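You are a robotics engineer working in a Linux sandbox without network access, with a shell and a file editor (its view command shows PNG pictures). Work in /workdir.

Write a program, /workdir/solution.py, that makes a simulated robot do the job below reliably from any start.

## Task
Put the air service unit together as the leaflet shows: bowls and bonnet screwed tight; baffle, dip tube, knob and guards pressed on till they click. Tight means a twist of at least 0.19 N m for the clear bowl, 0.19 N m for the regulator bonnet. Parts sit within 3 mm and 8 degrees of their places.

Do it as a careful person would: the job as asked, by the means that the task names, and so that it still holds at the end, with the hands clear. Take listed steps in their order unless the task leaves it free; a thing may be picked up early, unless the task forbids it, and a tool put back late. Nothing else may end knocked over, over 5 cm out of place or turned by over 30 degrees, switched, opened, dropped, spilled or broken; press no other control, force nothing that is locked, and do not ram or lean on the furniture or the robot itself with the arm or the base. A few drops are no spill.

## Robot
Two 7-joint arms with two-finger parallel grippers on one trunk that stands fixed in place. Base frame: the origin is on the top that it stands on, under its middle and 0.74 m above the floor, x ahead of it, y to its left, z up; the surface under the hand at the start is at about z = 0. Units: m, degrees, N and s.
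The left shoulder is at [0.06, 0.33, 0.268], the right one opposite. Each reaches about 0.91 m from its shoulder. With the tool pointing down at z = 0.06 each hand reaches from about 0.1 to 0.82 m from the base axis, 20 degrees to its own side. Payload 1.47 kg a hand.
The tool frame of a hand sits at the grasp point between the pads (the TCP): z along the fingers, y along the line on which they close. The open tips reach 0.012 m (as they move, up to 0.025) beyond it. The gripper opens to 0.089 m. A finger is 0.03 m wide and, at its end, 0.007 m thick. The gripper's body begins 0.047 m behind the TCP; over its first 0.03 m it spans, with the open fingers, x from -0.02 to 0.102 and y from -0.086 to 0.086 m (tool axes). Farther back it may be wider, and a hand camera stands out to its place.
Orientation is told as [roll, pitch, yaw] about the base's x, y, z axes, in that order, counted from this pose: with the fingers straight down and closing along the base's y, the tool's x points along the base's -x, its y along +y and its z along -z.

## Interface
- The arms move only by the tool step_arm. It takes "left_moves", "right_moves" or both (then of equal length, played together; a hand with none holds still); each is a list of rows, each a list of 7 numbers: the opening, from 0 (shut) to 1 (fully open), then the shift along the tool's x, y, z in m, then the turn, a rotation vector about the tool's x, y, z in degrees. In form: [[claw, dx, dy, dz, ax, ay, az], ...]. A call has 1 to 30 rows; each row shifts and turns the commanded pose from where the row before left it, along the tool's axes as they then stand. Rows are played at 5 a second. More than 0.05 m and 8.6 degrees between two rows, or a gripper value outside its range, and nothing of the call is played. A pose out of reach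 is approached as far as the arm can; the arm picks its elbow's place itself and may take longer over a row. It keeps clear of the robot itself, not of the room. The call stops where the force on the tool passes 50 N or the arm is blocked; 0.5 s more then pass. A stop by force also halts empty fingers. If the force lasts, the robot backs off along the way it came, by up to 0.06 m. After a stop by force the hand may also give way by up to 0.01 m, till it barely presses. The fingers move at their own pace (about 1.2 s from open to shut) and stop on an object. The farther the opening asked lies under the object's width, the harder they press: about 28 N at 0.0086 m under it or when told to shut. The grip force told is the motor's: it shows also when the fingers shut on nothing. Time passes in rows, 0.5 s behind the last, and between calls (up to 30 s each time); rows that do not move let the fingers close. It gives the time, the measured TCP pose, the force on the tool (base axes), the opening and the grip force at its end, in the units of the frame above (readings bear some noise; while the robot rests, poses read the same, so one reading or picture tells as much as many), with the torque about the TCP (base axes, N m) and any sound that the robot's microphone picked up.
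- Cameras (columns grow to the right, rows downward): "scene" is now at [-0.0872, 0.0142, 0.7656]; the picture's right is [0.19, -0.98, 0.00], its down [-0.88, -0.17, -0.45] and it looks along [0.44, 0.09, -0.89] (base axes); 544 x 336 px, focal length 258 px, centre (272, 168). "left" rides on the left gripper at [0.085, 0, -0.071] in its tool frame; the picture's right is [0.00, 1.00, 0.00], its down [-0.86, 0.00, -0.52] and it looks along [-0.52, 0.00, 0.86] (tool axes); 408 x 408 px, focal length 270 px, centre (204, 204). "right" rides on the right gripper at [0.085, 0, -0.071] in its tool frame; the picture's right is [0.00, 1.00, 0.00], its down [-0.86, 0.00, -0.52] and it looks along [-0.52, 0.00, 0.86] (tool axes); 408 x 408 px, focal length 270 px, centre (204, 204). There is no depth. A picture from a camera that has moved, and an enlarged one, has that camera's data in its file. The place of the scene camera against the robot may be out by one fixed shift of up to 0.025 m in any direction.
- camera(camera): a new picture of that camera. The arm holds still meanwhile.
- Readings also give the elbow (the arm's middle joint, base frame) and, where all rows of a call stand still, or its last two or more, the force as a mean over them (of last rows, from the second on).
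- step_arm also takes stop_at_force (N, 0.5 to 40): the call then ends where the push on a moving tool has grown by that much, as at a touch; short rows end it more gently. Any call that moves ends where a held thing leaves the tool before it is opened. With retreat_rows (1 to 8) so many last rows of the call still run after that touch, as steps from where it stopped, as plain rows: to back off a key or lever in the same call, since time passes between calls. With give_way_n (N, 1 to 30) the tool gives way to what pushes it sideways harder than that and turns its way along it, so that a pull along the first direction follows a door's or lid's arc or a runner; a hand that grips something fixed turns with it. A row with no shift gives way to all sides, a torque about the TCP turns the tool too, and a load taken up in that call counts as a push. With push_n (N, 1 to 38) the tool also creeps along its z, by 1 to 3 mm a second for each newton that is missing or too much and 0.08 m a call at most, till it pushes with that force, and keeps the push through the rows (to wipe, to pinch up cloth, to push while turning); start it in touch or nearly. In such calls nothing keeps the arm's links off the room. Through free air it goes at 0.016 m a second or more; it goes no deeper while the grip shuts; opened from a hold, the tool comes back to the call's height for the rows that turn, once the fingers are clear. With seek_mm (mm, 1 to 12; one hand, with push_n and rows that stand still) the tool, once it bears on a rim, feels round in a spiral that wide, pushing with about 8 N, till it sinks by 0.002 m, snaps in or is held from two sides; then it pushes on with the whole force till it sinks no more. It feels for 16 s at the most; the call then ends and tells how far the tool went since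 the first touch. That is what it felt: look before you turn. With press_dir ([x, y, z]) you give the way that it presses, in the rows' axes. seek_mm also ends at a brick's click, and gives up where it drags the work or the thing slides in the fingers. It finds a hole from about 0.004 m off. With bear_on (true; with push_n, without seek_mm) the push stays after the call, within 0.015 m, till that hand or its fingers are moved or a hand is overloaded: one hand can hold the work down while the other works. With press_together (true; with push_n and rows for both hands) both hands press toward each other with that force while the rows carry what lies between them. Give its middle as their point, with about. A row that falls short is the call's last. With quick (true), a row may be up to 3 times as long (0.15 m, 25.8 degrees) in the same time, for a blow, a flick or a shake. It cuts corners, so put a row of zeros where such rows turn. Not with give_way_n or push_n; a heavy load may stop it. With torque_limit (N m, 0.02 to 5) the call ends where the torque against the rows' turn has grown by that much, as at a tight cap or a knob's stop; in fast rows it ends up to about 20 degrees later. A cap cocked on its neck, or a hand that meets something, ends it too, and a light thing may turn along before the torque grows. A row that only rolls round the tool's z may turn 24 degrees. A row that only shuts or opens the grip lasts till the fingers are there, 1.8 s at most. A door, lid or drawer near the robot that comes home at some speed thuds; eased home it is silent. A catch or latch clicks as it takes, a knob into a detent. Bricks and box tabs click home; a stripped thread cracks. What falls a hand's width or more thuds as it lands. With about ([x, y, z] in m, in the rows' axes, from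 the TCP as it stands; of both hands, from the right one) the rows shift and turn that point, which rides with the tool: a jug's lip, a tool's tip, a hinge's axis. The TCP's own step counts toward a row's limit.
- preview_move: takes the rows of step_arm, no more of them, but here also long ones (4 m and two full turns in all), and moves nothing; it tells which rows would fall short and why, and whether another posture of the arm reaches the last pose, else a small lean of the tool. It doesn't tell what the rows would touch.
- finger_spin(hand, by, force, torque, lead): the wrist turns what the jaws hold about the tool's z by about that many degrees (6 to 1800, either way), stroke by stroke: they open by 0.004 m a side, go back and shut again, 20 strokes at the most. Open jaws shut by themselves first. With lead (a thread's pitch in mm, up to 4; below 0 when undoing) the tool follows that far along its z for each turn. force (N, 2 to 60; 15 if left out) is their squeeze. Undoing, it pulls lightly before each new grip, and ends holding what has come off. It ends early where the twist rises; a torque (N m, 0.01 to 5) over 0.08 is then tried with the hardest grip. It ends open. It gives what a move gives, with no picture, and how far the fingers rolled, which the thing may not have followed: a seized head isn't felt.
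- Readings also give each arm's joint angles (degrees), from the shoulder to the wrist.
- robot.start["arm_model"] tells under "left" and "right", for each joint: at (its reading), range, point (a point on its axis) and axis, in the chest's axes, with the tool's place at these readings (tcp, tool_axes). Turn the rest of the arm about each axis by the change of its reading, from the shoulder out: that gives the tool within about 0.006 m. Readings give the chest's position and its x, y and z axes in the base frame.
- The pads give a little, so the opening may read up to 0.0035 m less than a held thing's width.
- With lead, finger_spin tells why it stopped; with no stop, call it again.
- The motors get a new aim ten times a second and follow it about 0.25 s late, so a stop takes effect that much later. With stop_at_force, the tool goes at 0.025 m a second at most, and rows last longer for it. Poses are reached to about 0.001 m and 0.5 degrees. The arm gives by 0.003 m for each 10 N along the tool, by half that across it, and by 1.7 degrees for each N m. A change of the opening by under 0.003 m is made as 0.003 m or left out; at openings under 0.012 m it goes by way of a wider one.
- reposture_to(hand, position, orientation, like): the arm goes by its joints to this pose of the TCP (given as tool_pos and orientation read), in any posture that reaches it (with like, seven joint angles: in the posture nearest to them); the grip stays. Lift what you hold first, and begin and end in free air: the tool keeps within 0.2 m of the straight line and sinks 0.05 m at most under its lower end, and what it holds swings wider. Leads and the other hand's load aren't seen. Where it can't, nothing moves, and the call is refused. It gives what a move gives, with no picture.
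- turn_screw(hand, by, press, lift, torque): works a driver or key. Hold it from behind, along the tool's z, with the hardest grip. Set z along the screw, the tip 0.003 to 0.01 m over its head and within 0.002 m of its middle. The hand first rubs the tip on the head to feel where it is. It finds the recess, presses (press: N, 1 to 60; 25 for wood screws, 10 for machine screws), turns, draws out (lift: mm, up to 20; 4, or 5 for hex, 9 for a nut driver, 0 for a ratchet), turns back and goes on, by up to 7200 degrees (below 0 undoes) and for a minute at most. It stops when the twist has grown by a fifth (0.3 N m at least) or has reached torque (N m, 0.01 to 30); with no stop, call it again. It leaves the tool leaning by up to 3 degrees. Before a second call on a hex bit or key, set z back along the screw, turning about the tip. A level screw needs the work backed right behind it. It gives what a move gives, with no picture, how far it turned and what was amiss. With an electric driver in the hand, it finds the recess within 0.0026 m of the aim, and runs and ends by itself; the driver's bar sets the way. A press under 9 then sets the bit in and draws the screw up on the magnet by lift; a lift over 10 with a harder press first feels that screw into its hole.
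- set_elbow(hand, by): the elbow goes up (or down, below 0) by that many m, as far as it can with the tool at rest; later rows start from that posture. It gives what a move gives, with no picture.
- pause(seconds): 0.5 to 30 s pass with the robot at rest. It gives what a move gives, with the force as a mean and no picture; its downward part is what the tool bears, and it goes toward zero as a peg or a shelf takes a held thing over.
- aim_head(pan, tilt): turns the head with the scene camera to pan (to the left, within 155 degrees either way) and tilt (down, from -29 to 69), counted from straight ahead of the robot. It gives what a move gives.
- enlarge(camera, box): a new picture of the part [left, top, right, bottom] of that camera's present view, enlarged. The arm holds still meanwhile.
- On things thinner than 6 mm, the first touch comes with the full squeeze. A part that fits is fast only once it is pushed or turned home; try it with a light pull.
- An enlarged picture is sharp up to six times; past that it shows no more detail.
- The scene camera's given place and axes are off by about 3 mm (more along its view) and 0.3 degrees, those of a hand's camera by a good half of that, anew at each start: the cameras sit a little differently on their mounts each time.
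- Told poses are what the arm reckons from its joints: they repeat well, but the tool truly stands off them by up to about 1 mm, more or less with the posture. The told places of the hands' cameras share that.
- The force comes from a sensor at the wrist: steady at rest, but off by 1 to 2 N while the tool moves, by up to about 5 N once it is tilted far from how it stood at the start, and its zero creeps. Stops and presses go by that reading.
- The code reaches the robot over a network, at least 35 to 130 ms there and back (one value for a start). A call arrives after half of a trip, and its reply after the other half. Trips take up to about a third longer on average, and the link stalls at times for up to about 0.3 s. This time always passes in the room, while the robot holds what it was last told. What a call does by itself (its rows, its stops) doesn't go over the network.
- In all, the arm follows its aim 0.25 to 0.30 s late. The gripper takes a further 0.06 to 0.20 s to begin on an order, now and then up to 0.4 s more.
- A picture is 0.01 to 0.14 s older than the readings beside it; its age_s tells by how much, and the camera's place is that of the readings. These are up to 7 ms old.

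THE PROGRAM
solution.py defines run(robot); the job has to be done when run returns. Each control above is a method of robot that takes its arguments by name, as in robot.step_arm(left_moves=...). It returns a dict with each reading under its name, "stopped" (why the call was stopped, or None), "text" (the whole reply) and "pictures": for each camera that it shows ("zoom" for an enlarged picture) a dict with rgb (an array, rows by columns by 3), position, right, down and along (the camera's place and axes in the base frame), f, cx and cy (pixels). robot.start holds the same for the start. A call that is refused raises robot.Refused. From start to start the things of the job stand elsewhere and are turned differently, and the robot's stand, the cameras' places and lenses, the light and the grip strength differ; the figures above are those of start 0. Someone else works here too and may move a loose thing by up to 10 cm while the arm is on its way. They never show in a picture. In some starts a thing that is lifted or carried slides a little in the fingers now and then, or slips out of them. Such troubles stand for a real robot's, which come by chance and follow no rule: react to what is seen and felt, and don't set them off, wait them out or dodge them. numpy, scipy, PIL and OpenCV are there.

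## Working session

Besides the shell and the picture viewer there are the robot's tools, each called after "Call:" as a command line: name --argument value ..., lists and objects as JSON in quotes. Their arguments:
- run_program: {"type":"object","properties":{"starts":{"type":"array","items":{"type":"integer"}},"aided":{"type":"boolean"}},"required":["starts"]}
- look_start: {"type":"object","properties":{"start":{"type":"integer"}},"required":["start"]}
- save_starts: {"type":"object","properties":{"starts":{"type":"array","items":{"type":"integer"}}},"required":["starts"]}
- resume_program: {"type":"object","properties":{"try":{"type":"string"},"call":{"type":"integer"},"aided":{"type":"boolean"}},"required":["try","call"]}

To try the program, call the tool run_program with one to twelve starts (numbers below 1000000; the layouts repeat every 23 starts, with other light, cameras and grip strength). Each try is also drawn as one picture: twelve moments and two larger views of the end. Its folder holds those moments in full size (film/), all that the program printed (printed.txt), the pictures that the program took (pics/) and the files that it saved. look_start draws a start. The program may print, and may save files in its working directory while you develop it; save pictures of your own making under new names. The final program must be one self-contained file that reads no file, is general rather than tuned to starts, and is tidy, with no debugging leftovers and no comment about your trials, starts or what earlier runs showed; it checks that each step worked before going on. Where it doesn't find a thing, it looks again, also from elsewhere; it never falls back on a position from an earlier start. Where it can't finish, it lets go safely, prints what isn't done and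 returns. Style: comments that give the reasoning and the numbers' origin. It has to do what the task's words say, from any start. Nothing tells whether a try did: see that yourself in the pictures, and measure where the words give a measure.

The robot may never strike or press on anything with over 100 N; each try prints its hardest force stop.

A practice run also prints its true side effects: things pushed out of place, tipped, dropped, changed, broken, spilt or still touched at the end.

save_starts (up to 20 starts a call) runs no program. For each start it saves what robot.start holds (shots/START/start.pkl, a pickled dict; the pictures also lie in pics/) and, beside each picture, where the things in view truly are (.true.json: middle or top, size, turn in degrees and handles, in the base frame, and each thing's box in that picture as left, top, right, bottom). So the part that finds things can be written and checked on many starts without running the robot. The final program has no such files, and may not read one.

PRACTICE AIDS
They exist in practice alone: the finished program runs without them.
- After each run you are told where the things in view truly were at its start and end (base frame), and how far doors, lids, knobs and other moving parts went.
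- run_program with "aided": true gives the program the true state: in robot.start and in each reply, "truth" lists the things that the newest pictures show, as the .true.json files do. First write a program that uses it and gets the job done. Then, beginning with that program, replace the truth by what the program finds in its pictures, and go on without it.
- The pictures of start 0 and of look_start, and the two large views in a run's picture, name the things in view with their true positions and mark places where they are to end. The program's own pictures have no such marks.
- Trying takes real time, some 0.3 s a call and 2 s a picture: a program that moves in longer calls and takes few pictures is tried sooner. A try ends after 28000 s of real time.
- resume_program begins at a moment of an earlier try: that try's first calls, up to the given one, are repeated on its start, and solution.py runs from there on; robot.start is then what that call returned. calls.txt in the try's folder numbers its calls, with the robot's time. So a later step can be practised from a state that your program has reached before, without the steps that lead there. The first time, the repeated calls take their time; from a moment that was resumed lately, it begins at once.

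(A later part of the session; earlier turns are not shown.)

View /workdir/pics/a.png

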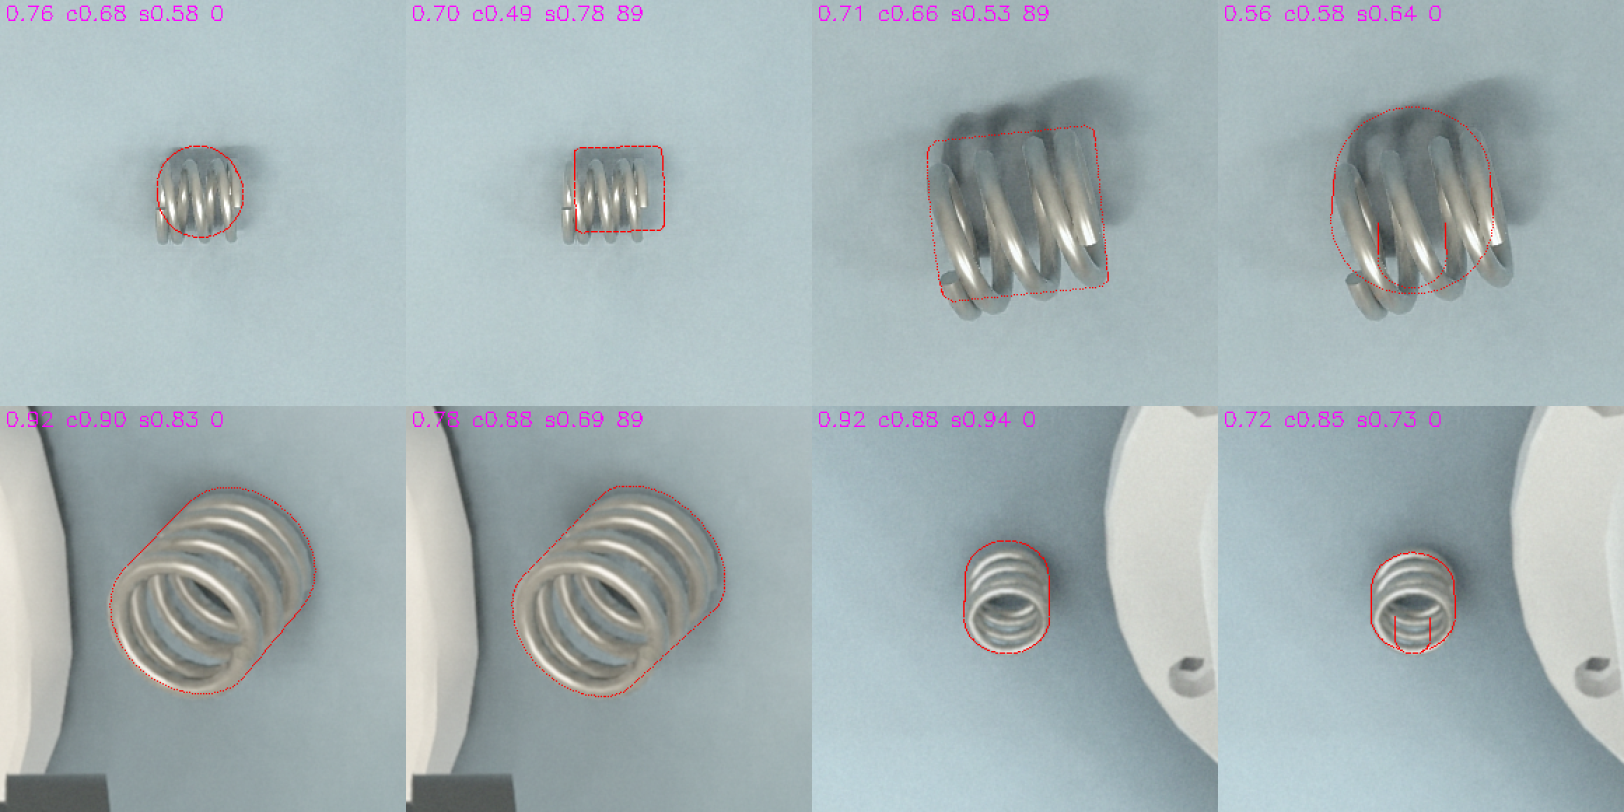

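```bash
cd /workdir && wc -l src/* && cat build.sh && cat dev/sub.py
```

```text
   141 src/10_geometry.py
   165 src/20_parts.py
   196 src/30_edges.py
    89 src/40_room.py
   453 src/50_arm.py
   301 src/55_seeing.py
    91 src/60_setup.py
    74 src/65_bench.py
   311 src/70_plan.py
   201 src/80_handling.py
   207 src/90_job.py
  2229 total
#!/bin/bash
# ./build.sh final            -> stand-alone program
# ./build.sh dev/log.py ...   -> with logging and extras
cd /workdir
if [ "$1" = final ]; then cat src/*.py | grep -v '#DEV$' | grep -vE '^\s*(log|keep|keep_blob|truth|save_state)\(' > solution.py
else cat src/*.py "$@" > solution.py; fi
python3 -m py_compile solution.py && wc -l solution.py
def sub(p,*pairs):
    p='/workdir/src/'+p; s=open(p).read()
    for a,b in pairs:
        assert s.count(a)==1,(p,s.count(a),a)
        s=s.replace(a,b)
    open(p,'w').write(s)
def between(p,a,b,new):
    p='/workdir/src/'+p; s=open(p).read(); assert s.count(a)==1,(a,s.count(a)); i=s.index(a); j=s.index(b,i+1) if b else len(s)
    open(p,'w').write(s[:i]+new+s[j:])
```

```bash
cd /workdir && cat src/10_geometry.py src/20_parts.py
```

```text
import math
from contextlib import contextmanager, suppress
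from dataclasses import dataclass
from functools import cache, cached_property

import cv2
import numpy as np
from scipy.ndimage import binary_fill_holes
from scipy.optimize import least_squares
from scipy.sparse.csgraph import dijkstra
from scipy.spatial import ConvexHull
from scipy.spatial.transform import Rotation

MM = 0.001
X, Y, Z = np.eye(3)
TOOL_DOWN = np.diag([-1.0, 1.0, -1.0])   # the pose that the robot calls [0, 0, 0]


class Trouble(Exception):
    """A step went wrong in a way that a new attempt may mend."""


class Surprise(Trouble):
    """A look shows that the plan was made for things that stand otherwise now."""

    def __str__(self):
        return "things are not where they seemed to be"


class NoWay(Trouble):
    """An arm can't get to a posture; it stands in free air, and another posture may do."""


# ---------------------------------------------------------------- geometry

def norm(v):
    return float(np.linalg.norm(v))


def unit(v):
    return np.asarray(v, float) / norm(v)


def flat(v):
    """The level part of a vector or point."""
    return np.array([v[0], v[1], 0.0])


def heading(degrees):
    return np.array([math.cos(math.radians(degrees)), math.sin(math.radians(degrees)), 0.0])


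def turn(axis, degrees):
    return Rotation.from_rotvec(unit(axis) * degrees, degrees=True).as_matrix()


def angle(a, b):
    return math.degrees(math.atan2(norm(np.cross(a, b)), float(np.dot(a, b))))


def swing(a, b):
    """The shortest rotation that takes direction a to direction b."""
    axis = np.cross(a, b)
    return np.eye(3) if norm(axis) < 1e-9 else turn(axis, angle(a, b))


def frame(z, x):
    """Axes with the given z, and x as near to the given one as it can be."""
    z = unit(z)
    if norm(np.cross(z, x)) < 1e-9:
        x = np.roll(z, 1) * [1, -1, 1]
    x = unit(x - np.dot(x, z) * z)
    return np.stack([x, np.cross(z, x), z], 1)


def circle(axis, count):
    """Unit vectors all round an axis."""
    a = np.linspace(0, 2 * np.pi, count, endpoint=False)
    return np.stack([np.cos(a), np.sin(a), 0 * a], 1) @ frame(axis, X).T


def spaced(a, b, count):
    return np.linspace(np.asarray(a, float), np.asarray(b, float), count)


class Box:
    def __init__(self, low, high, origin=np.zeros(3), axes=np.eye(3)):
        low, high = np.array(low, float), np.array(high, float)
        self.centre, self.axes, self.half = origin + axes @ (low + high) / 2, axes, (high - low) / 2
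        self.reach = norm(self.half)

    def distance(self, points):
        d = np.abs((points - self.centre) @ self.axes) - self.half
        return np.linalg.norm(np.maximum(d, 0), axis=-1) + np.minimum(d.max(-1), 0)

    def points(self):
        return self.centre + (np.mgrid[-1:1:5j, -1:1:5j, -1:1:5j].reshape(3, -1).T * self.half) @ self.axes.T


class Rod:
    """A solid cylinder between two points."""

    def __init__(self, a, b, radius):
        a, b = np.array(a, float), np.array(b, float)
        self.centre, self.axis, self.radius, self.half = (a + b) / 2, unit(b - a), radius, norm(b - a) / 2
        self.reach = math.hypot(radius, self.half)

    def distance(self, points):
        d = points - self.centre
        along = d @ self.axis
        out = np.sqrt(np.maximum((d * d).sum(-1) - along * along, 0)) - self.radius
        over = np.abs(along) - self.half
        return np.hypot(np.maximum(out, 0), np.maximum(over, 0)) + np.minimum(np.maximum(out, over), 0)

    def points(self):
        along = np.linspace(-self.half, self.half, 6)[:, None, None] * self.axis
        return (self.centre + along + self.radius * circle(self.axis, 16)).reshape(-1, 3)


class Tube(Rod):
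    def __init__(self, a, b, radius, bore):
        super().__init__(a, b, radius)
        self.bore = bore

    def distance(self, points):
        return np.maximum(super().distance(points), self.bore - np.linalg.norm(np.cross(points - self.centre, self.axis), axis=-1))


def distance_to(solids, points, within=0.08):
    """Distance of each point from the nearest solid, exact up to `within`."""
    cloud = points.reshape(-1, 3)
    low, high = cloud.min(0), cloud.max(0)
    best = np.full(len(cloud), within)
    for solid in solids:
        reach = solid.reach + within
        if norm(solid.centre - np.clip(solid.centre, low, high)) < reach:
            near = ((cloud - solid.centre) ** 2).sum(1) < reach ** 2
            best[near] = np.minimum(best[near], solid.distance(cloud[near]))
    return best.reshape(points.shape[:-1])


# ---------------------------------------------------------------- the parts

class Shape:
    """A turned part, given by its outer profile: (radius, height) in mm from the foot up."""

    def __init__(self, *profile):
        points = np.array([(0, profile[0][1]), *profile, (0, profile[-1][1])], float) * MM
        self.r, self.h = points.T
        self.height, self.radius = self.h[-1], self.r.max()
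        self.diagonal = math.hypot(2 * self.radius, self.height)
        levels = np.linspace(0, self.height, 200)
        self.bulk = float(np.average(levels, weights=self.radius_at(levels) ** 2))   # height of its middle

    def radius_at(self, h):
        return np.interp(h, self.h + np.arange(len(self.h)) * 1e-9, self.r, left=0, right=0)

    def widest(self, low, high):
        return float(self.radius_at(np.linspace(low, high, 40)).max())

    def solids(self, base, axis):
        steps = [i for i in range(len(self.h) - 1) if self.h[i + 1] - self.h[i] > 1.4 * MM]
        tops = [self.h[i] for i in steps[1:]] + [self.height]
        feet = [self.h[0]] + tops[:-1]
        return [Rod(base + foot * axis, base + top * axis, max(self.r[i], self.r[i + 1]))
                for i, foot, top in zip(steps, feet, tops)]

    def surface(self, base, axis, around=16):
        """Points on the profile's corners, all the way round."""
        return base + self.h[1:-1, None, None] * axis + self.r[1:-1, None, None] * circle(axis, around)

    def lift(self, axis):
        """How high the foot's middle is when the part rests on the table with this axis."""
        return float((self.r * norm(flat(axis)) - self.h * axis[2]).max())

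    def rests(self):
        """The tilts at which it can rest: the sides of its section's hull that have the middle
        of its bulk well over them."""
        section = np.stack([np.concatenate([self.r, -self.r]), np.tile(self.h, 2)], 1)
        hull, tilts = ConvexHull(section), set()
        for (a, b), (across, along, offset) in zip(section[hull.simplices], hull.equations):
            over = np.dot([0, self.bulk] - a, unit(b - a))
            if min(over, norm(b - a) - over) > 0.1 * abs(self.bulk * along + offset):
                tilts.add(round(math.degrees(math.atan2(abs(across), -along))))
        return sorted(tilts)

    def tipping(self, rest):
        """How many degrees it can be tilted on from this rest before it tips over."""
        axes = [turn(Y, tilt) @ Z for tilt in range(rest + 1, 183)]
        return int(np.argmax(np.diff([self.lift(axis) + self.bulk * axis[2] for axis in axes]) < 0)) + 1

    def outline(self, base, axis, eye, pitch):
        """Points about `pitch` apart on the silhouette seen from `eye`, and their tangents."""
        axes = frame(axis, eye - base)
        ex, _, ez = (eye - base) @ axes
        r, h = self.r, self.h
        length = np.hypot(np.diff(r), np.diff(h))
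        tr, th = np.diff(r) / length, np.diff(h) / length
        found = []
        for i in range(len(length)):
            # A cone's flank shows as the two lines along which the view grazes it.
            cos = (r[i] + tr[i] * (ez - h[i]) / th[i]) / max(ex, 1e-9) if th[i] > 0 else 2
            if abs(cos) < 1:
                s = np.arange(pitch / 2, length[i], pitch)
                for sin in (math.sqrt(1 - cos * cos), -math.sqrt(1 - cos * cos)):
                    tangent = np.array([tr[i] * cos, tr[i] * sin, th[i]])
                    points = [r[i] * cos, r[i] * sin, h[i]] + s[:, None] * tangent
                    found.append(np.hstack([points, np.tile(tangent, (len(s), 1))]))
            # An outer corner shows where one of its faces is turned to the eye and one away.
            if i > 0 and tr[i - 1] * th[i] - th[i - 1] * tr[i] > 0:
                a = np.linspace(0, 2 * np.pi, max(12, int(2 * np.pi * r[i] / pitch)), endpoint=False)
                facing = [th[k] * (ex * np.cos(a) - r[i]) - tr[k] * (ez - h[i]) > 0 for k in (i - 1, i)]
                a = a[facing[0] != facing[1]]
                found.append(np.stack([r[i] * np.cos(a), r[i] * np.sin(a), h[i] + 0 * a,
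                                       -np.sin(a), np.cos(a), 0 * a], 1))
        found = np.vstack(found)
        rays = [ex, 0, ez] - found[:, :3]
        rays /= np.linalg.norm(rays, axis=1, keepdims=True)
        steps = np.linspace(0, 1, 48)[1:] ** 1.5 * self.diagonal
        way = found[:, None, :3] + steps[:, None] * rays[:, None]
        hidden = (np.hypot(way[..., 0], way[..., 1]) < self.radius_at(way[..., 2]) - 0.1 * MM).any(1)
        return base + found[~hidden, :3] @ axes.T, found[~hidden, 3:] @ axes.T


class Kind:
    """A kind of part. The fingertips are `hold` above its foot when it is held for fitting. Up to
    the height `clear` it hardly shows against the mat, and from the height `brass` on it is of
    brass (all in mm). Its `make` may be "cap" (with a plain top and a hollow foot), "rubber" or
    "coil" (a spring so short that its outline doesn't tell how it lies). The other keywords bound
    the shares of the colours that it shows in a picture."""

    def __init__(self, name, profile, hold, reversible=False, clear=0, brass=0, make=None, **colours):
        self.name, self.shape, self.reversible, self.make = name, Shape(*profile), reversible, make
        self.hold, self.clear, self.brass = hold * MM, clear * MM, brass * MM
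        self.colours = dict(red=(0, 0.02), warm=(0, 0.02), green=(0, 0.02), blue=(0, 0.02)) | colours
        self.rests = [tilt for tilt in self.shape.rests() if tilt <= 90 or not reversible]

    def settled(self, base, axis):
        """The pose that it drops into when it is let go at one of its rests or a little past it."""
        tilt = math.radians(max(rest for rest in self.rests if rest < angle(axis, Z) + 4))
        axis = unit(flat(axis) + 1e-9 * X) * math.sin(tilt) + Z * math.cos(tilt)
        return flat(base) + self.shape.lift(axis) * Z, axis

    def squeeze(self, width):
        """The opening that grips it firmly across this width, and the least reading that then shows
        it to be there. The full grip comes 9 mm under the width and the pads give by up to 3.5 mm;
        rubber gives by up to a third of its width."""
        if self.make == "rubber":
            opening = min(width - 0.009, 0.6 * width)
            return opening, opening + 0.002
        return width - 0.009, width - 0.005

    def likeness(self, shares):
        amiss = sum(max(low - shares[colour], shares[colour] - high, 0) for colour, (low, high) in self.colours.items())
        return math.exp(-amiss / 0.1)


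# Outlines and colours as measured in enlarged pictures of the parts. Brass may glare nearly white.
MUCH, SOME, LITTLE = (0.35, 1), (0, 0.35), (0, 0.12)
RING = Kind("swirl ring", [(16.3, 0), (17, 0.7), (17, 9.3), (16.3, 10)], 2, True, warm=(0.2, 1))
ELEMENT = Kind("filter element", [(12.4, 0), (13, 0.6), (13, 33.4), (12.4, 34)], 12, True, warm=MUCH, red=LITTLE)
BAFFLE = Kind("baffle", [(16, 0), (16, 3), (9, 3), (9, 16), (8, 17)], 5, dark=(0.2, 1))
DIP_TUBE = Kind("dip tube", [(9.5, 0), (10, 0.5), (10, 13.5), (9.5, 14), (4, 14), (4, 48), (6.4, 48), (7, 48.6),
                             (7, 58.8), (5.8, 60)], 44, brass=47.9, green=(0.2, 1), warm=(0, 0.5))
POPPET_SPRING = Kind("poppet spring", [(6.8, 0), (7.3, 0.7), (7.3, 14.3), (6.8, 15)], 7, True, make="coil")
POPPET = Kind("poppet", [(6.8, 0), (7.3, 0.5), (7.3, 9.5), (6.8, 10), (3, 10), (3, 17), (2, 18)], 11, warm=(0.08, 1))
DIAPHRAGM = Kind("diaphragm", [(19.5, 0), (20, 0.5), (20, 2), (19.5, 2.5), (14, 2.5), (14, 4.6), (13.6, 5), (7, 5),
                               (7, 17.3), (5.3, 19)], 7, make="rubber", dark=(0.25, 1))
MAIN_SPRING = Kind("main spring", [(9.5, 0), (10.4, 1.2), (10.4, 34.8), (9.5, 36)], 14, True, red=MUCH, warm=SOME)
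BUTTON = Kind("spring button", [(12.5, 0), (13, 0.5), (13, 10), (12, 11)], 2, make="cap", dark=LITTLE)
BONNET = Kind("bonnet", [(24.3, 0), (25, 0.7), (25, 18), (17.5, 26), (17.5, 63.3), (16.8, 64), (6, 64), (6, 74.5),
                         (4.5, 76)], 34, dark=MUCH)
KNOB = Kind("knob", [(19, 0), (19, 20.5), (17.5, 22)], 4, make="cap", warm=MUCH, red=SOME)
BOWL = Kind("bowl", [(22, 0), (22, 82), (20.5, 86), (15, 89), (6, 89.5), (6, 93.5), (3, 93.5), (3, 99)], 52,
            clear=80, brass=89.4, warm=(0, 0.2), green=(0, 0.05), dark=LITTLE)
GUARD = Kind("guard", [(25.2, 0), (25.6, 0.4), (25.6, 63.6), (25.2, 64)], 40, True, blue=(0.25, 1))


class Part:
    """One part: where its foot is and which way it points, if that is known. While a hand holds
    it, `grip` tells the same in the tool's axes."""

    def __init__(self, kind):
        self.kind, self.shape = kind, kind.shape
        self.base = self.axis = self.hand = self.grip = self.marks = self.last_seen = None
        self.fitted = self.given_up = self.slid = False
        self.turned = 0   # degrees that it has been screwed on by

    def lose(self):
        """Forget where it is, but for a hint where to look first."""
        self.last_seen, self.base, self.turned = self.base, None, 0
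        self.fitted = self.given_up = self.slid = False
        if self.hand:
            self.last_seen = self.hand.pose[0]
            self.hand.part = self.hand = None

    def solids(self):
        return self.shape.solids(self.base, self.axis)

    def middle(self):
        return self.base + self.axis * self.shape.height / 2

    def silhouette(self, view, above=0.0):
        return view.silhouette(self.shape, self.base, self.axis, above)
```

```bash
cd /workdir && cat src/70_plan.py
```

```text
# ---------------------------------------------------------------- planning grips

MARGIN = 0.014   # the fingers come down this much wider than what they are to take
NARROW = 0.008   # or this much, in a tight spot
LEANS = range(-45, 76, 15)   # of the hand; with its camera low it can lean less
YAWS = range(0, 360, 15)
ROLLS = range(-32, 33, 8)


def cheapest(options):
    return sorted(options, key=lambda option: option.cost)


def slanted(degrees):
    """In the tool's axes, the direction that leans that far from the wrist toward the camera."""
    return np.array([math.sin(math.radians(degrees)), 0, -math.cos(math.radians(degrees))])


@dataclass
class Grip:
    """A part's foot and axis in the tool's axes, the width between the pads, and how sure it is."""
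    base: np.ndarray
    axis: np.ndarray
    gap: float
    cost: float = 0.0

    def tool_at(self, base, axes):
        return base - axes @ self.base


def upright_grip(kind):
    gap = 2 * kind.shape.widest(kind.hold, kind.shape.height)
    return Grip((tip_reach(gap) + kind.hold) * Z, -Z, gap)


@cache
def pad_places(kind, slant):
    """Grips with the part's axis at this slant, surest first. The pads have to bear on a good
    length of the widest thing between them, also when they land 1.5 mm off."""
    shape, axis, error = kind.shape, slanted(slant), 1.5 * MM
    levels = np.arange(0.5 * MM, shape.height, MM)
    radii, across = shape.radius_at(levels), np.linspace(-1, 1, 9)
    spine = levels[:, None] * axis
    section = (spine[:, None] + (radii[:, None] * across)[..., None] * slanted(slant + 90)).reshape(-1, 3)
    thickness = (radii[:, None] * np.sqrt(1 - across ** 2)).ravel()
    low, high = spine.min(0) - 0.012, spine.max(0) + 0.03
    grips = []
    for x in np.arange(low[0], high[0] - 0.016, 2 * MM):
        for z in np.arange(low[2], high[2], MM):
            half = thickness[(np.abs(section[:, 0] - x) < 0.015 + error) & (section[:, 2] < z + error)].max(initial=0)
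            borne = ((radii > half - 0.3 * MM) & (np.abs(spine[:, 0] - x) < 0.015 - error)
                     & (spine[:, 2] < z - error) & (spine[:, 2] > z - 0.03))
            if borne.sum() >= min(5, (radii > half - 0.3 * MM).sum()):   # 5 mm, or all of a thin rim
                centre = spine[borne].mean(0)
                cost = (6 / borne.sum() + abs(centre[0] - x) * 20 + norm(centre - shape.bulk * axis) * 10
                        + max(0, 0.010 - (z - centre[2])) * 40)
                grips.append(Grip(np.array([-x, 0, tip_reach(2 * half) - z]), axis, round(2 * half, 4), cost))
    return cheapest(grips)


@cache
def floor_balls(gap):
    """The gripper's balls, grown by what they are to keep off the table: 1 mm for the fingers,
    9 mm for the rest."""
    balls = gripper_balls(gap)
    balls[:, 3] += np.where(balls[:, 2] < -0.04, 0.009, 0.001)
    return balls


def lowest(gap, ups):
    """How far under the TCP the gripper needs room, if these directions of the tool point up."""
    return (floor_balls(gap)[:, 3] - ups @ floor_balls(gap)[:, :3].T).max(-1)


def comes_off(kind, grip, gap, rise):
    """Whether the hand, opened this far, can make this move (in its axes) without touching the part."""
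    balls = gripper_balls(gap)
    way = balls[:, :3] + np.linspace(0, 1, 10)[:, None, None] * rise
    return (distance_to(kind.shape.solids(grip.base, grip.axis), way) - balls[:, 3]).min() > 0.3 * (gap - grip.gap)


@cache
def find_grips(kind, slant, leans, tight):
    """Grips at this slant that keep off the table at each of the hand's leans, and from which the
    open hand can rise: the surest, at least 15 mm apart, and for a tight spot also those that
    hold the part farthest out toward each edge of the pads."""
    def free(grip):
        return all(comes_off(kind, grip, grip.gap + MARGIN, HOVER * slanted(lean)) for lean in leans)

    ups = np.array([slanted(lean) for lean in leans])
    lifts = np.array([kind.shape.lift(turn(Y, slant - lean) @ Z) for lean in leans])
    places = [grip for grip in pad_places(kind, slant) if (lifts - ups @ grip.base > lowest(grip.gap, ups)).all()]
    found = []
    for grip in places:
        if (not found or grip.cost < found[0].cost + 0.7) and all(abs((grip.base - other.base) @ grip.axis) > 0.015 for other in found):
            found += [grip] * free(grip)
    for gap in {grip.gap for grip in found} if tight else ():
        for side in (-90, -45, 135, 180, -135, 90):
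            outward = sorted((grip for grip in places if grip.gap == gap), key=lambda grip: grip.cost - 400 * grip.base @ slanted(side))
            grip = next(filter(free, outward))
            found += [grip] * all(norm(grip.base - other.base) > 0.002 for other in found)
    return found


@cache
def turnings(kind, now, raising, tight):
    """Ways to take a part that rests at the tilt `now` and put it down again, either as it lay or
    nearer to upright: (cost, lean, lean at the putting down, grip). Close over the mat the hand
    can't lean far enough to stand a small part up. Let go within two thirds of the way to its
    tipping point, the part drops into its rest by itself."""
    landings, found = {now: 0}, []
    if raising:
        tipping = {rest: kind.shape.tipping(rest) for rest in kind.rests if rest < now}
        landings = {rest + past: 2 * past / tipping[rest] + 2 * (rest > 0)
                    for rest in tipping for past in range(0, 2 * tipping[rest] // 3 + 1, 4)}
    for lean in LEANS:
        for sense in (1, -1) if now else (1,):
            ways = []
            for tilt, cost in landings.items():
                down = lean + sense * (now - tilt)
                grips = find_grips(kind, lean + sense * now, (lean, down), tight) if -50 < down < 80 else []
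                ways += [(cost + (lean ** 2 + down ** 2) / 6000, down, grips)] * bool(grips)
            for cost, down, grips in sorted(ways, key=lambda way: way[0] + way[2][0].cost)[:1]:
                found += [(cost, lean, down, grip) for grip in grips]
    return found


@dataclass
class Pick:
    """One way to take a part that lies at `end` (foot and axis): the hand, opened to `gap`, comes
    to `posture` and goes down by `rise`, while the other one waits at `stow`. If `lean_down` is
    not None, the part is to be put down again at that lean. If `sweep` is not None, the shut
    fingers come down beside the part and only push it that far."""
    cost: float
    part: Part
    end: tuple
    hand: Hand
    grip: Grip
    gap: float
    lean: float
    axes: np.ndarray
    rise: np.ndarray
    posture: np.ndarray
    stow: np.ndarray
    lean_down: float = None
    sweep: np.ndarray = None

    def position(self):
        return self.grip.tool_at(self.end[0], self.axes)


class Planner:
    """Finds how to get a part into the upright grip. One that lies, or that can't be reached from
    straight above, is first taken with a leaning hand and stood on a free spot."""

    def __init__(self, room, hands):
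        self.room, self.hands = room, hands
        self.failures = []   # the picks that went wrong

    def failed(self, position, axes):
        """How many picks much like this one have gone wrong: within 30 mm and some 25 degrees."""
        return sum(norm(position - pick.position()) < 0.03 and norm(axes - pick.axes) < 0.6 for pick in self.failures)

    def picks(self, part, base, axis, grip, lean, tight):
        """The best way for each hand to take the part in this pose, with this grip and lean. In a
        tight spot the fingers open less, and may come in slantwise or rolled round a lying part."""
        gap, solids = grip.gap + (NARROW if tight else MARGIN), self.room.solids(part)
        if abs(axis[2]) > 0.99:
            axes = np.array([leaning(lean, yaw) for yaw in YAWS])
        else:
            toward_camera = (leaning(lean, 0) @ grip.axis)[0] > 0
            facing = leaning(lean, math.degrees(math.atan2(axis[1], axis[0])) + (0 if toward_camera else 180))
            axes = np.array([turn(axis, roll) @ facing for roll in (ROLLS if tight else [0])])
        rises = np.tile(HOVER * Z, (len(axes), 1))
        if tight:
            slantwise = [HOVER * unit(Z - facing[:, 2]) for facing in axes]
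            axes, rises = np.vstack([axes, axes]), np.vstack([rises, slantwise])
            fits = grip.tool_at(base, axes)[:, 2] > np.maximum(lowest(gap, axes[:, 2]), lowest(grip.gap, axes[:, 2])) - 0.5 * MM
            free = cache(lambda rise: comes_off(part.kind, grip, gap, np.array(rise)))
            fits &= [free(tuple((rise @ facing).round(4))) for rise, facing in zip(rises, axes)]
            axes, rises = axes[fits], rises[fits]
        positions, found = grip.tool_at(base, axes), []
        for hand in self.hands if len(axes) else ():
            # It counts against a pick if something would stand between the camera and the part.
            sight = np.linspace(positions + axes @ hand.camera[0], base + axis * part.shape.height / 2, 20)
            blind = distance_to(solids, sight).min(0) < 0.008
            options = [Pick(cost + grip.cost + blind[k] + self.failed(positions[k], axes[k]), part, (base, axis), hand,
                            grip, gap, lean, axes[k], rises[k], posture, stow)
                       for cost, k, posture, stow in hand.approaches(positions, axes, gripper_balls(gap), solids, rises, tight)]
            found += cheapest(options)[:1]
        return found

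    def changes(self, part, base, axis, raising, tight=False):
        """Ways to take the part from this pose and put it down elsewhere, raised or as it lay."""
        kind, ends, found = part.kind, [(base, axis)], []
        if kind.reversible and abs(axis[2]) < 0.99:
            ends.append((base + kind.shape.height * axis, -axis))
        for base, axis in ends:
            for cost, lean, lean_down, grip in turnings(kind, round(angle(axis, Z)), raising, tight):
                for pick in self.picks(part, base, axis, grip, lean, tight):
                    pick.cost, pick.lean_down = pick.cost + cost, lean_down
                    found.append(pick)
        return cheapest(found)

    def sweeps(self, part):
        """Ways to push the part into the open. The narrow side of the shut fingers does it, since
        they can then lean away to either side with their tips still on the part's middle line."""
        solids, balls, found = self.room.solids(part), gripper_balls(0), []
        around = solids + self.hands[0].robot_solids()
        skin, middle = part.shape.surface(part.base, part.axis).reshape(-1, 3), flat(part.middle())
        for yaw in YAWS:
            way, lengths = heading(yaw), np.arange(0, 0.25, 0.02)
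            space = distance_to(around, skin + lengths[:, None, None] * way, 0.05).min(1)
            open_way = np.minimum.accumulate(space) > min(space[0], 0.004) - 0.0015
            gains = open_way * ((space - space[0]) * 60 - lengths * 6)
            if gains.max() < 0.1:
                continue
            sweep = lengths[gains.argmax()] * way
            axes = np.array([turn(way, roll) @ leaning(0, yaw + back) for roll in range(-45, 46, 15) for back in (0, 180)])
            positions = middle + (((skin - middle) @ way).min() - HALF_FINGER - 0.007) * way - tip_reach(0) * axes[:, :, 2]
            positions[:, 2] = lowest(0, axes[:, 2]) + MM
            rises = np.array([HOVER * unit(Z - facing[:, 2]) for facing in axes])
            for hand in self.hands:
                clear = np.all([hand.tool_slack(positions + share * sweep, axes, balls, solids) > 0
                                for share in np.linspace(0, 1, 12)], 0)
                ways = hand.approaches(positions[clear], axes[clear], balls, solids, rises[clear], True)
                ends = [k for _, k, _, _ in hand.approaches(positions[clear] + sweep, axes[clear], balls, solids, rises[clear], True)]
                for cost, k, posture, stow in ways:
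                    position, facing, rise = positions[clear][k], axes[clear][k], rises[clear][k]
                    grip = Grip((part.base - position) @ facing, part.axis @ facing, 0)
                    found += [Pick(cost - gains.max() + self.failed(position, facing), part, (part.base, part.axis), hand,
                                   grip, 0, 0, facing, rise, posture, stow, sweep=sweep)] * (k in ends)
        return found

    def free_spots(self, part, near, count=14):
        """Spots on the mat with room round them, near a point and spread out. A part that falls can
        roll some 0.2 m, so those near the mat's two open edges are shunned."""
        (front, right), (back, left) = self.room.mat
        grid = np.mgrid[front + 0.2:back - 0.1:0.02, right + 0.1:left - 0.1:0.02, 0:1].reshape(3, -1).T
        spots, inside = self.room.place(grid), (grid[:, :2] - [front, right]).min(1)
        columns = spots[:, None] + np.array([0.005, 0.05, 0.1])[:, None] * Z
        feet = [Rod(flat(hand.chain.points[0]), hand.chain.points[1], 0.15) for hand in self.hands]
        space = distance_to(self.room.solids(part) + self.hands[0].robot_solids() + feet, columns, 0.11).min(1)
        cost = (np.linalg.norm(spots - flat(near), axis=1) * 3 + (0.11 - space) * 25 + np.maximum(0, 0.27 - inside) * 15
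                + 99 * (space < part.shape.radius + 0.02))
        chosen = []
        for k in np.argsort(cost):
            if len(chosen) < count and cost[k] < 99 and all(norm(spots[k] - spots[other]) > 0.07 for other in chosen):
                chosen.append(k)
        return spots[chosen], cost[chosen]

    def put_down(self, part, hand, grip, lean, near, hover=HOVER):
        """Ways to put the part down at this lean so that it can be taken further from there, best
        first: the tool's position, axes and posture `hover` above the spot."""
        spots, costs = self.free_spots(part, near)
        axes = np.array([leaning(lean, yaw) for yaw in YAWS[::2]] * len(spots))
        spots, costs = (np.repeat(values, len(YAWS[::2]), 0) for values in (spots, costs))
        directions = axes @ grip.axis
        bases = spots + part.shape.lift(directions[0]) * Z - directions * [1, 1, 0] * part.shape.height / 2
        positions = bases - axes @ grip.base
        held = part.shape.surface(grip.base, grip.axis, 10).reshape(-1, 3)
        balls = np.vstack([gripper_balls(grip.gap + MARGIN), np.hstack([held, np.full((len(held), 1), 0.012)])])
        ways = hand.approaches(positions, axes, balls, self.room.solids(part), hover * Z)
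        ways.sort(key=lambda way: way[0] + costs[way[1]])
        onward, found = {}, {}
        for cost, k, posture, _ in ways:
            pose = (*spots[k], *directions[k].round(2))
            # Onward picks are slow to find, so a few will do; a good one that leans costs about 1.
            enough = found and (len(onward) > 10 or min(found.values())[0] < cost + costs[k] + 1)
            if pose not in onward and not enough and len(onward) < 40:
                onward[pose] = self.onward(part, *part.kind.settled(bases[k], directions[k]))
            if onward.get(pose) and k not in found:
                found[k] = cost + costs[k] + onward[pose][0].cost, k, posture
        return [(positions[k] + hover * Z, axes[k], posture) for _, k, posture in sorted(found.values())]

    def onward(self, part, base, axis):
        """The picks that bring a part in this pose nearer to the upright grip."""
        if axis[2] > 0.99:
            return cheapest(self.picks(part, base, Z, upright_grip(part.kind), 0, False))
        return self.changes(part, base, axis, True)

    def carries(self, parts, tight):
        """The untried picks that just take one of these parts to a better spot."""
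        return [pick for part in parts for pick in self.changes(part, part.base, part.axis, False, tight)
                if not self.failed(pick.position(), pick.axes)]

    def candidates(self, parts):
        """Lists of picks for these like parts, from the plainest to the last resort. The more picks
        have gone wrong on a spot, the sooner the part is moved from it by other means."""
        def tried_less_than(times):
            return [part for part in parts if sum(norm(pick.end[0] - part.base) < 0.02 for pick in self.failures) < times]

        yield [pick for part in tried_less_than(3) for pick in self.onward(part, part.base, part.axis)]
        yield self.carries(tried_less_than(5), False)
        yield self.carries(tried_less_than(2), True)
        yield [pick for part in parts for pick in self.sweeps(part)]
        yield self.carries([other for other in self.room.loose() if other not in parts
                            and any(norm(other.middle() - part.middle()) < 0.12 for part in parts)], True)
        yield [pick for part in parts for pick in self.changes(part, part.base, part.axis, False, True)]

    def plan(self, parts):
        """The best pick among these like parts."""
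        for picks in self.candidates(parts):
            for pick in sorted(picks, key=lambda pick: pick.cost + (pick.lean_down is not None))[:6]:
                if pick.lean_down is None or self.put_down(pick.part, pick.hand, pick.grip, pick.lean_down, pick.end[0]):
                    return pick
        for part in parts:
            part.lose()   # it may have been misjudged
        raise Trouble(f"no way to take the {parts[0].kind.name}")
```

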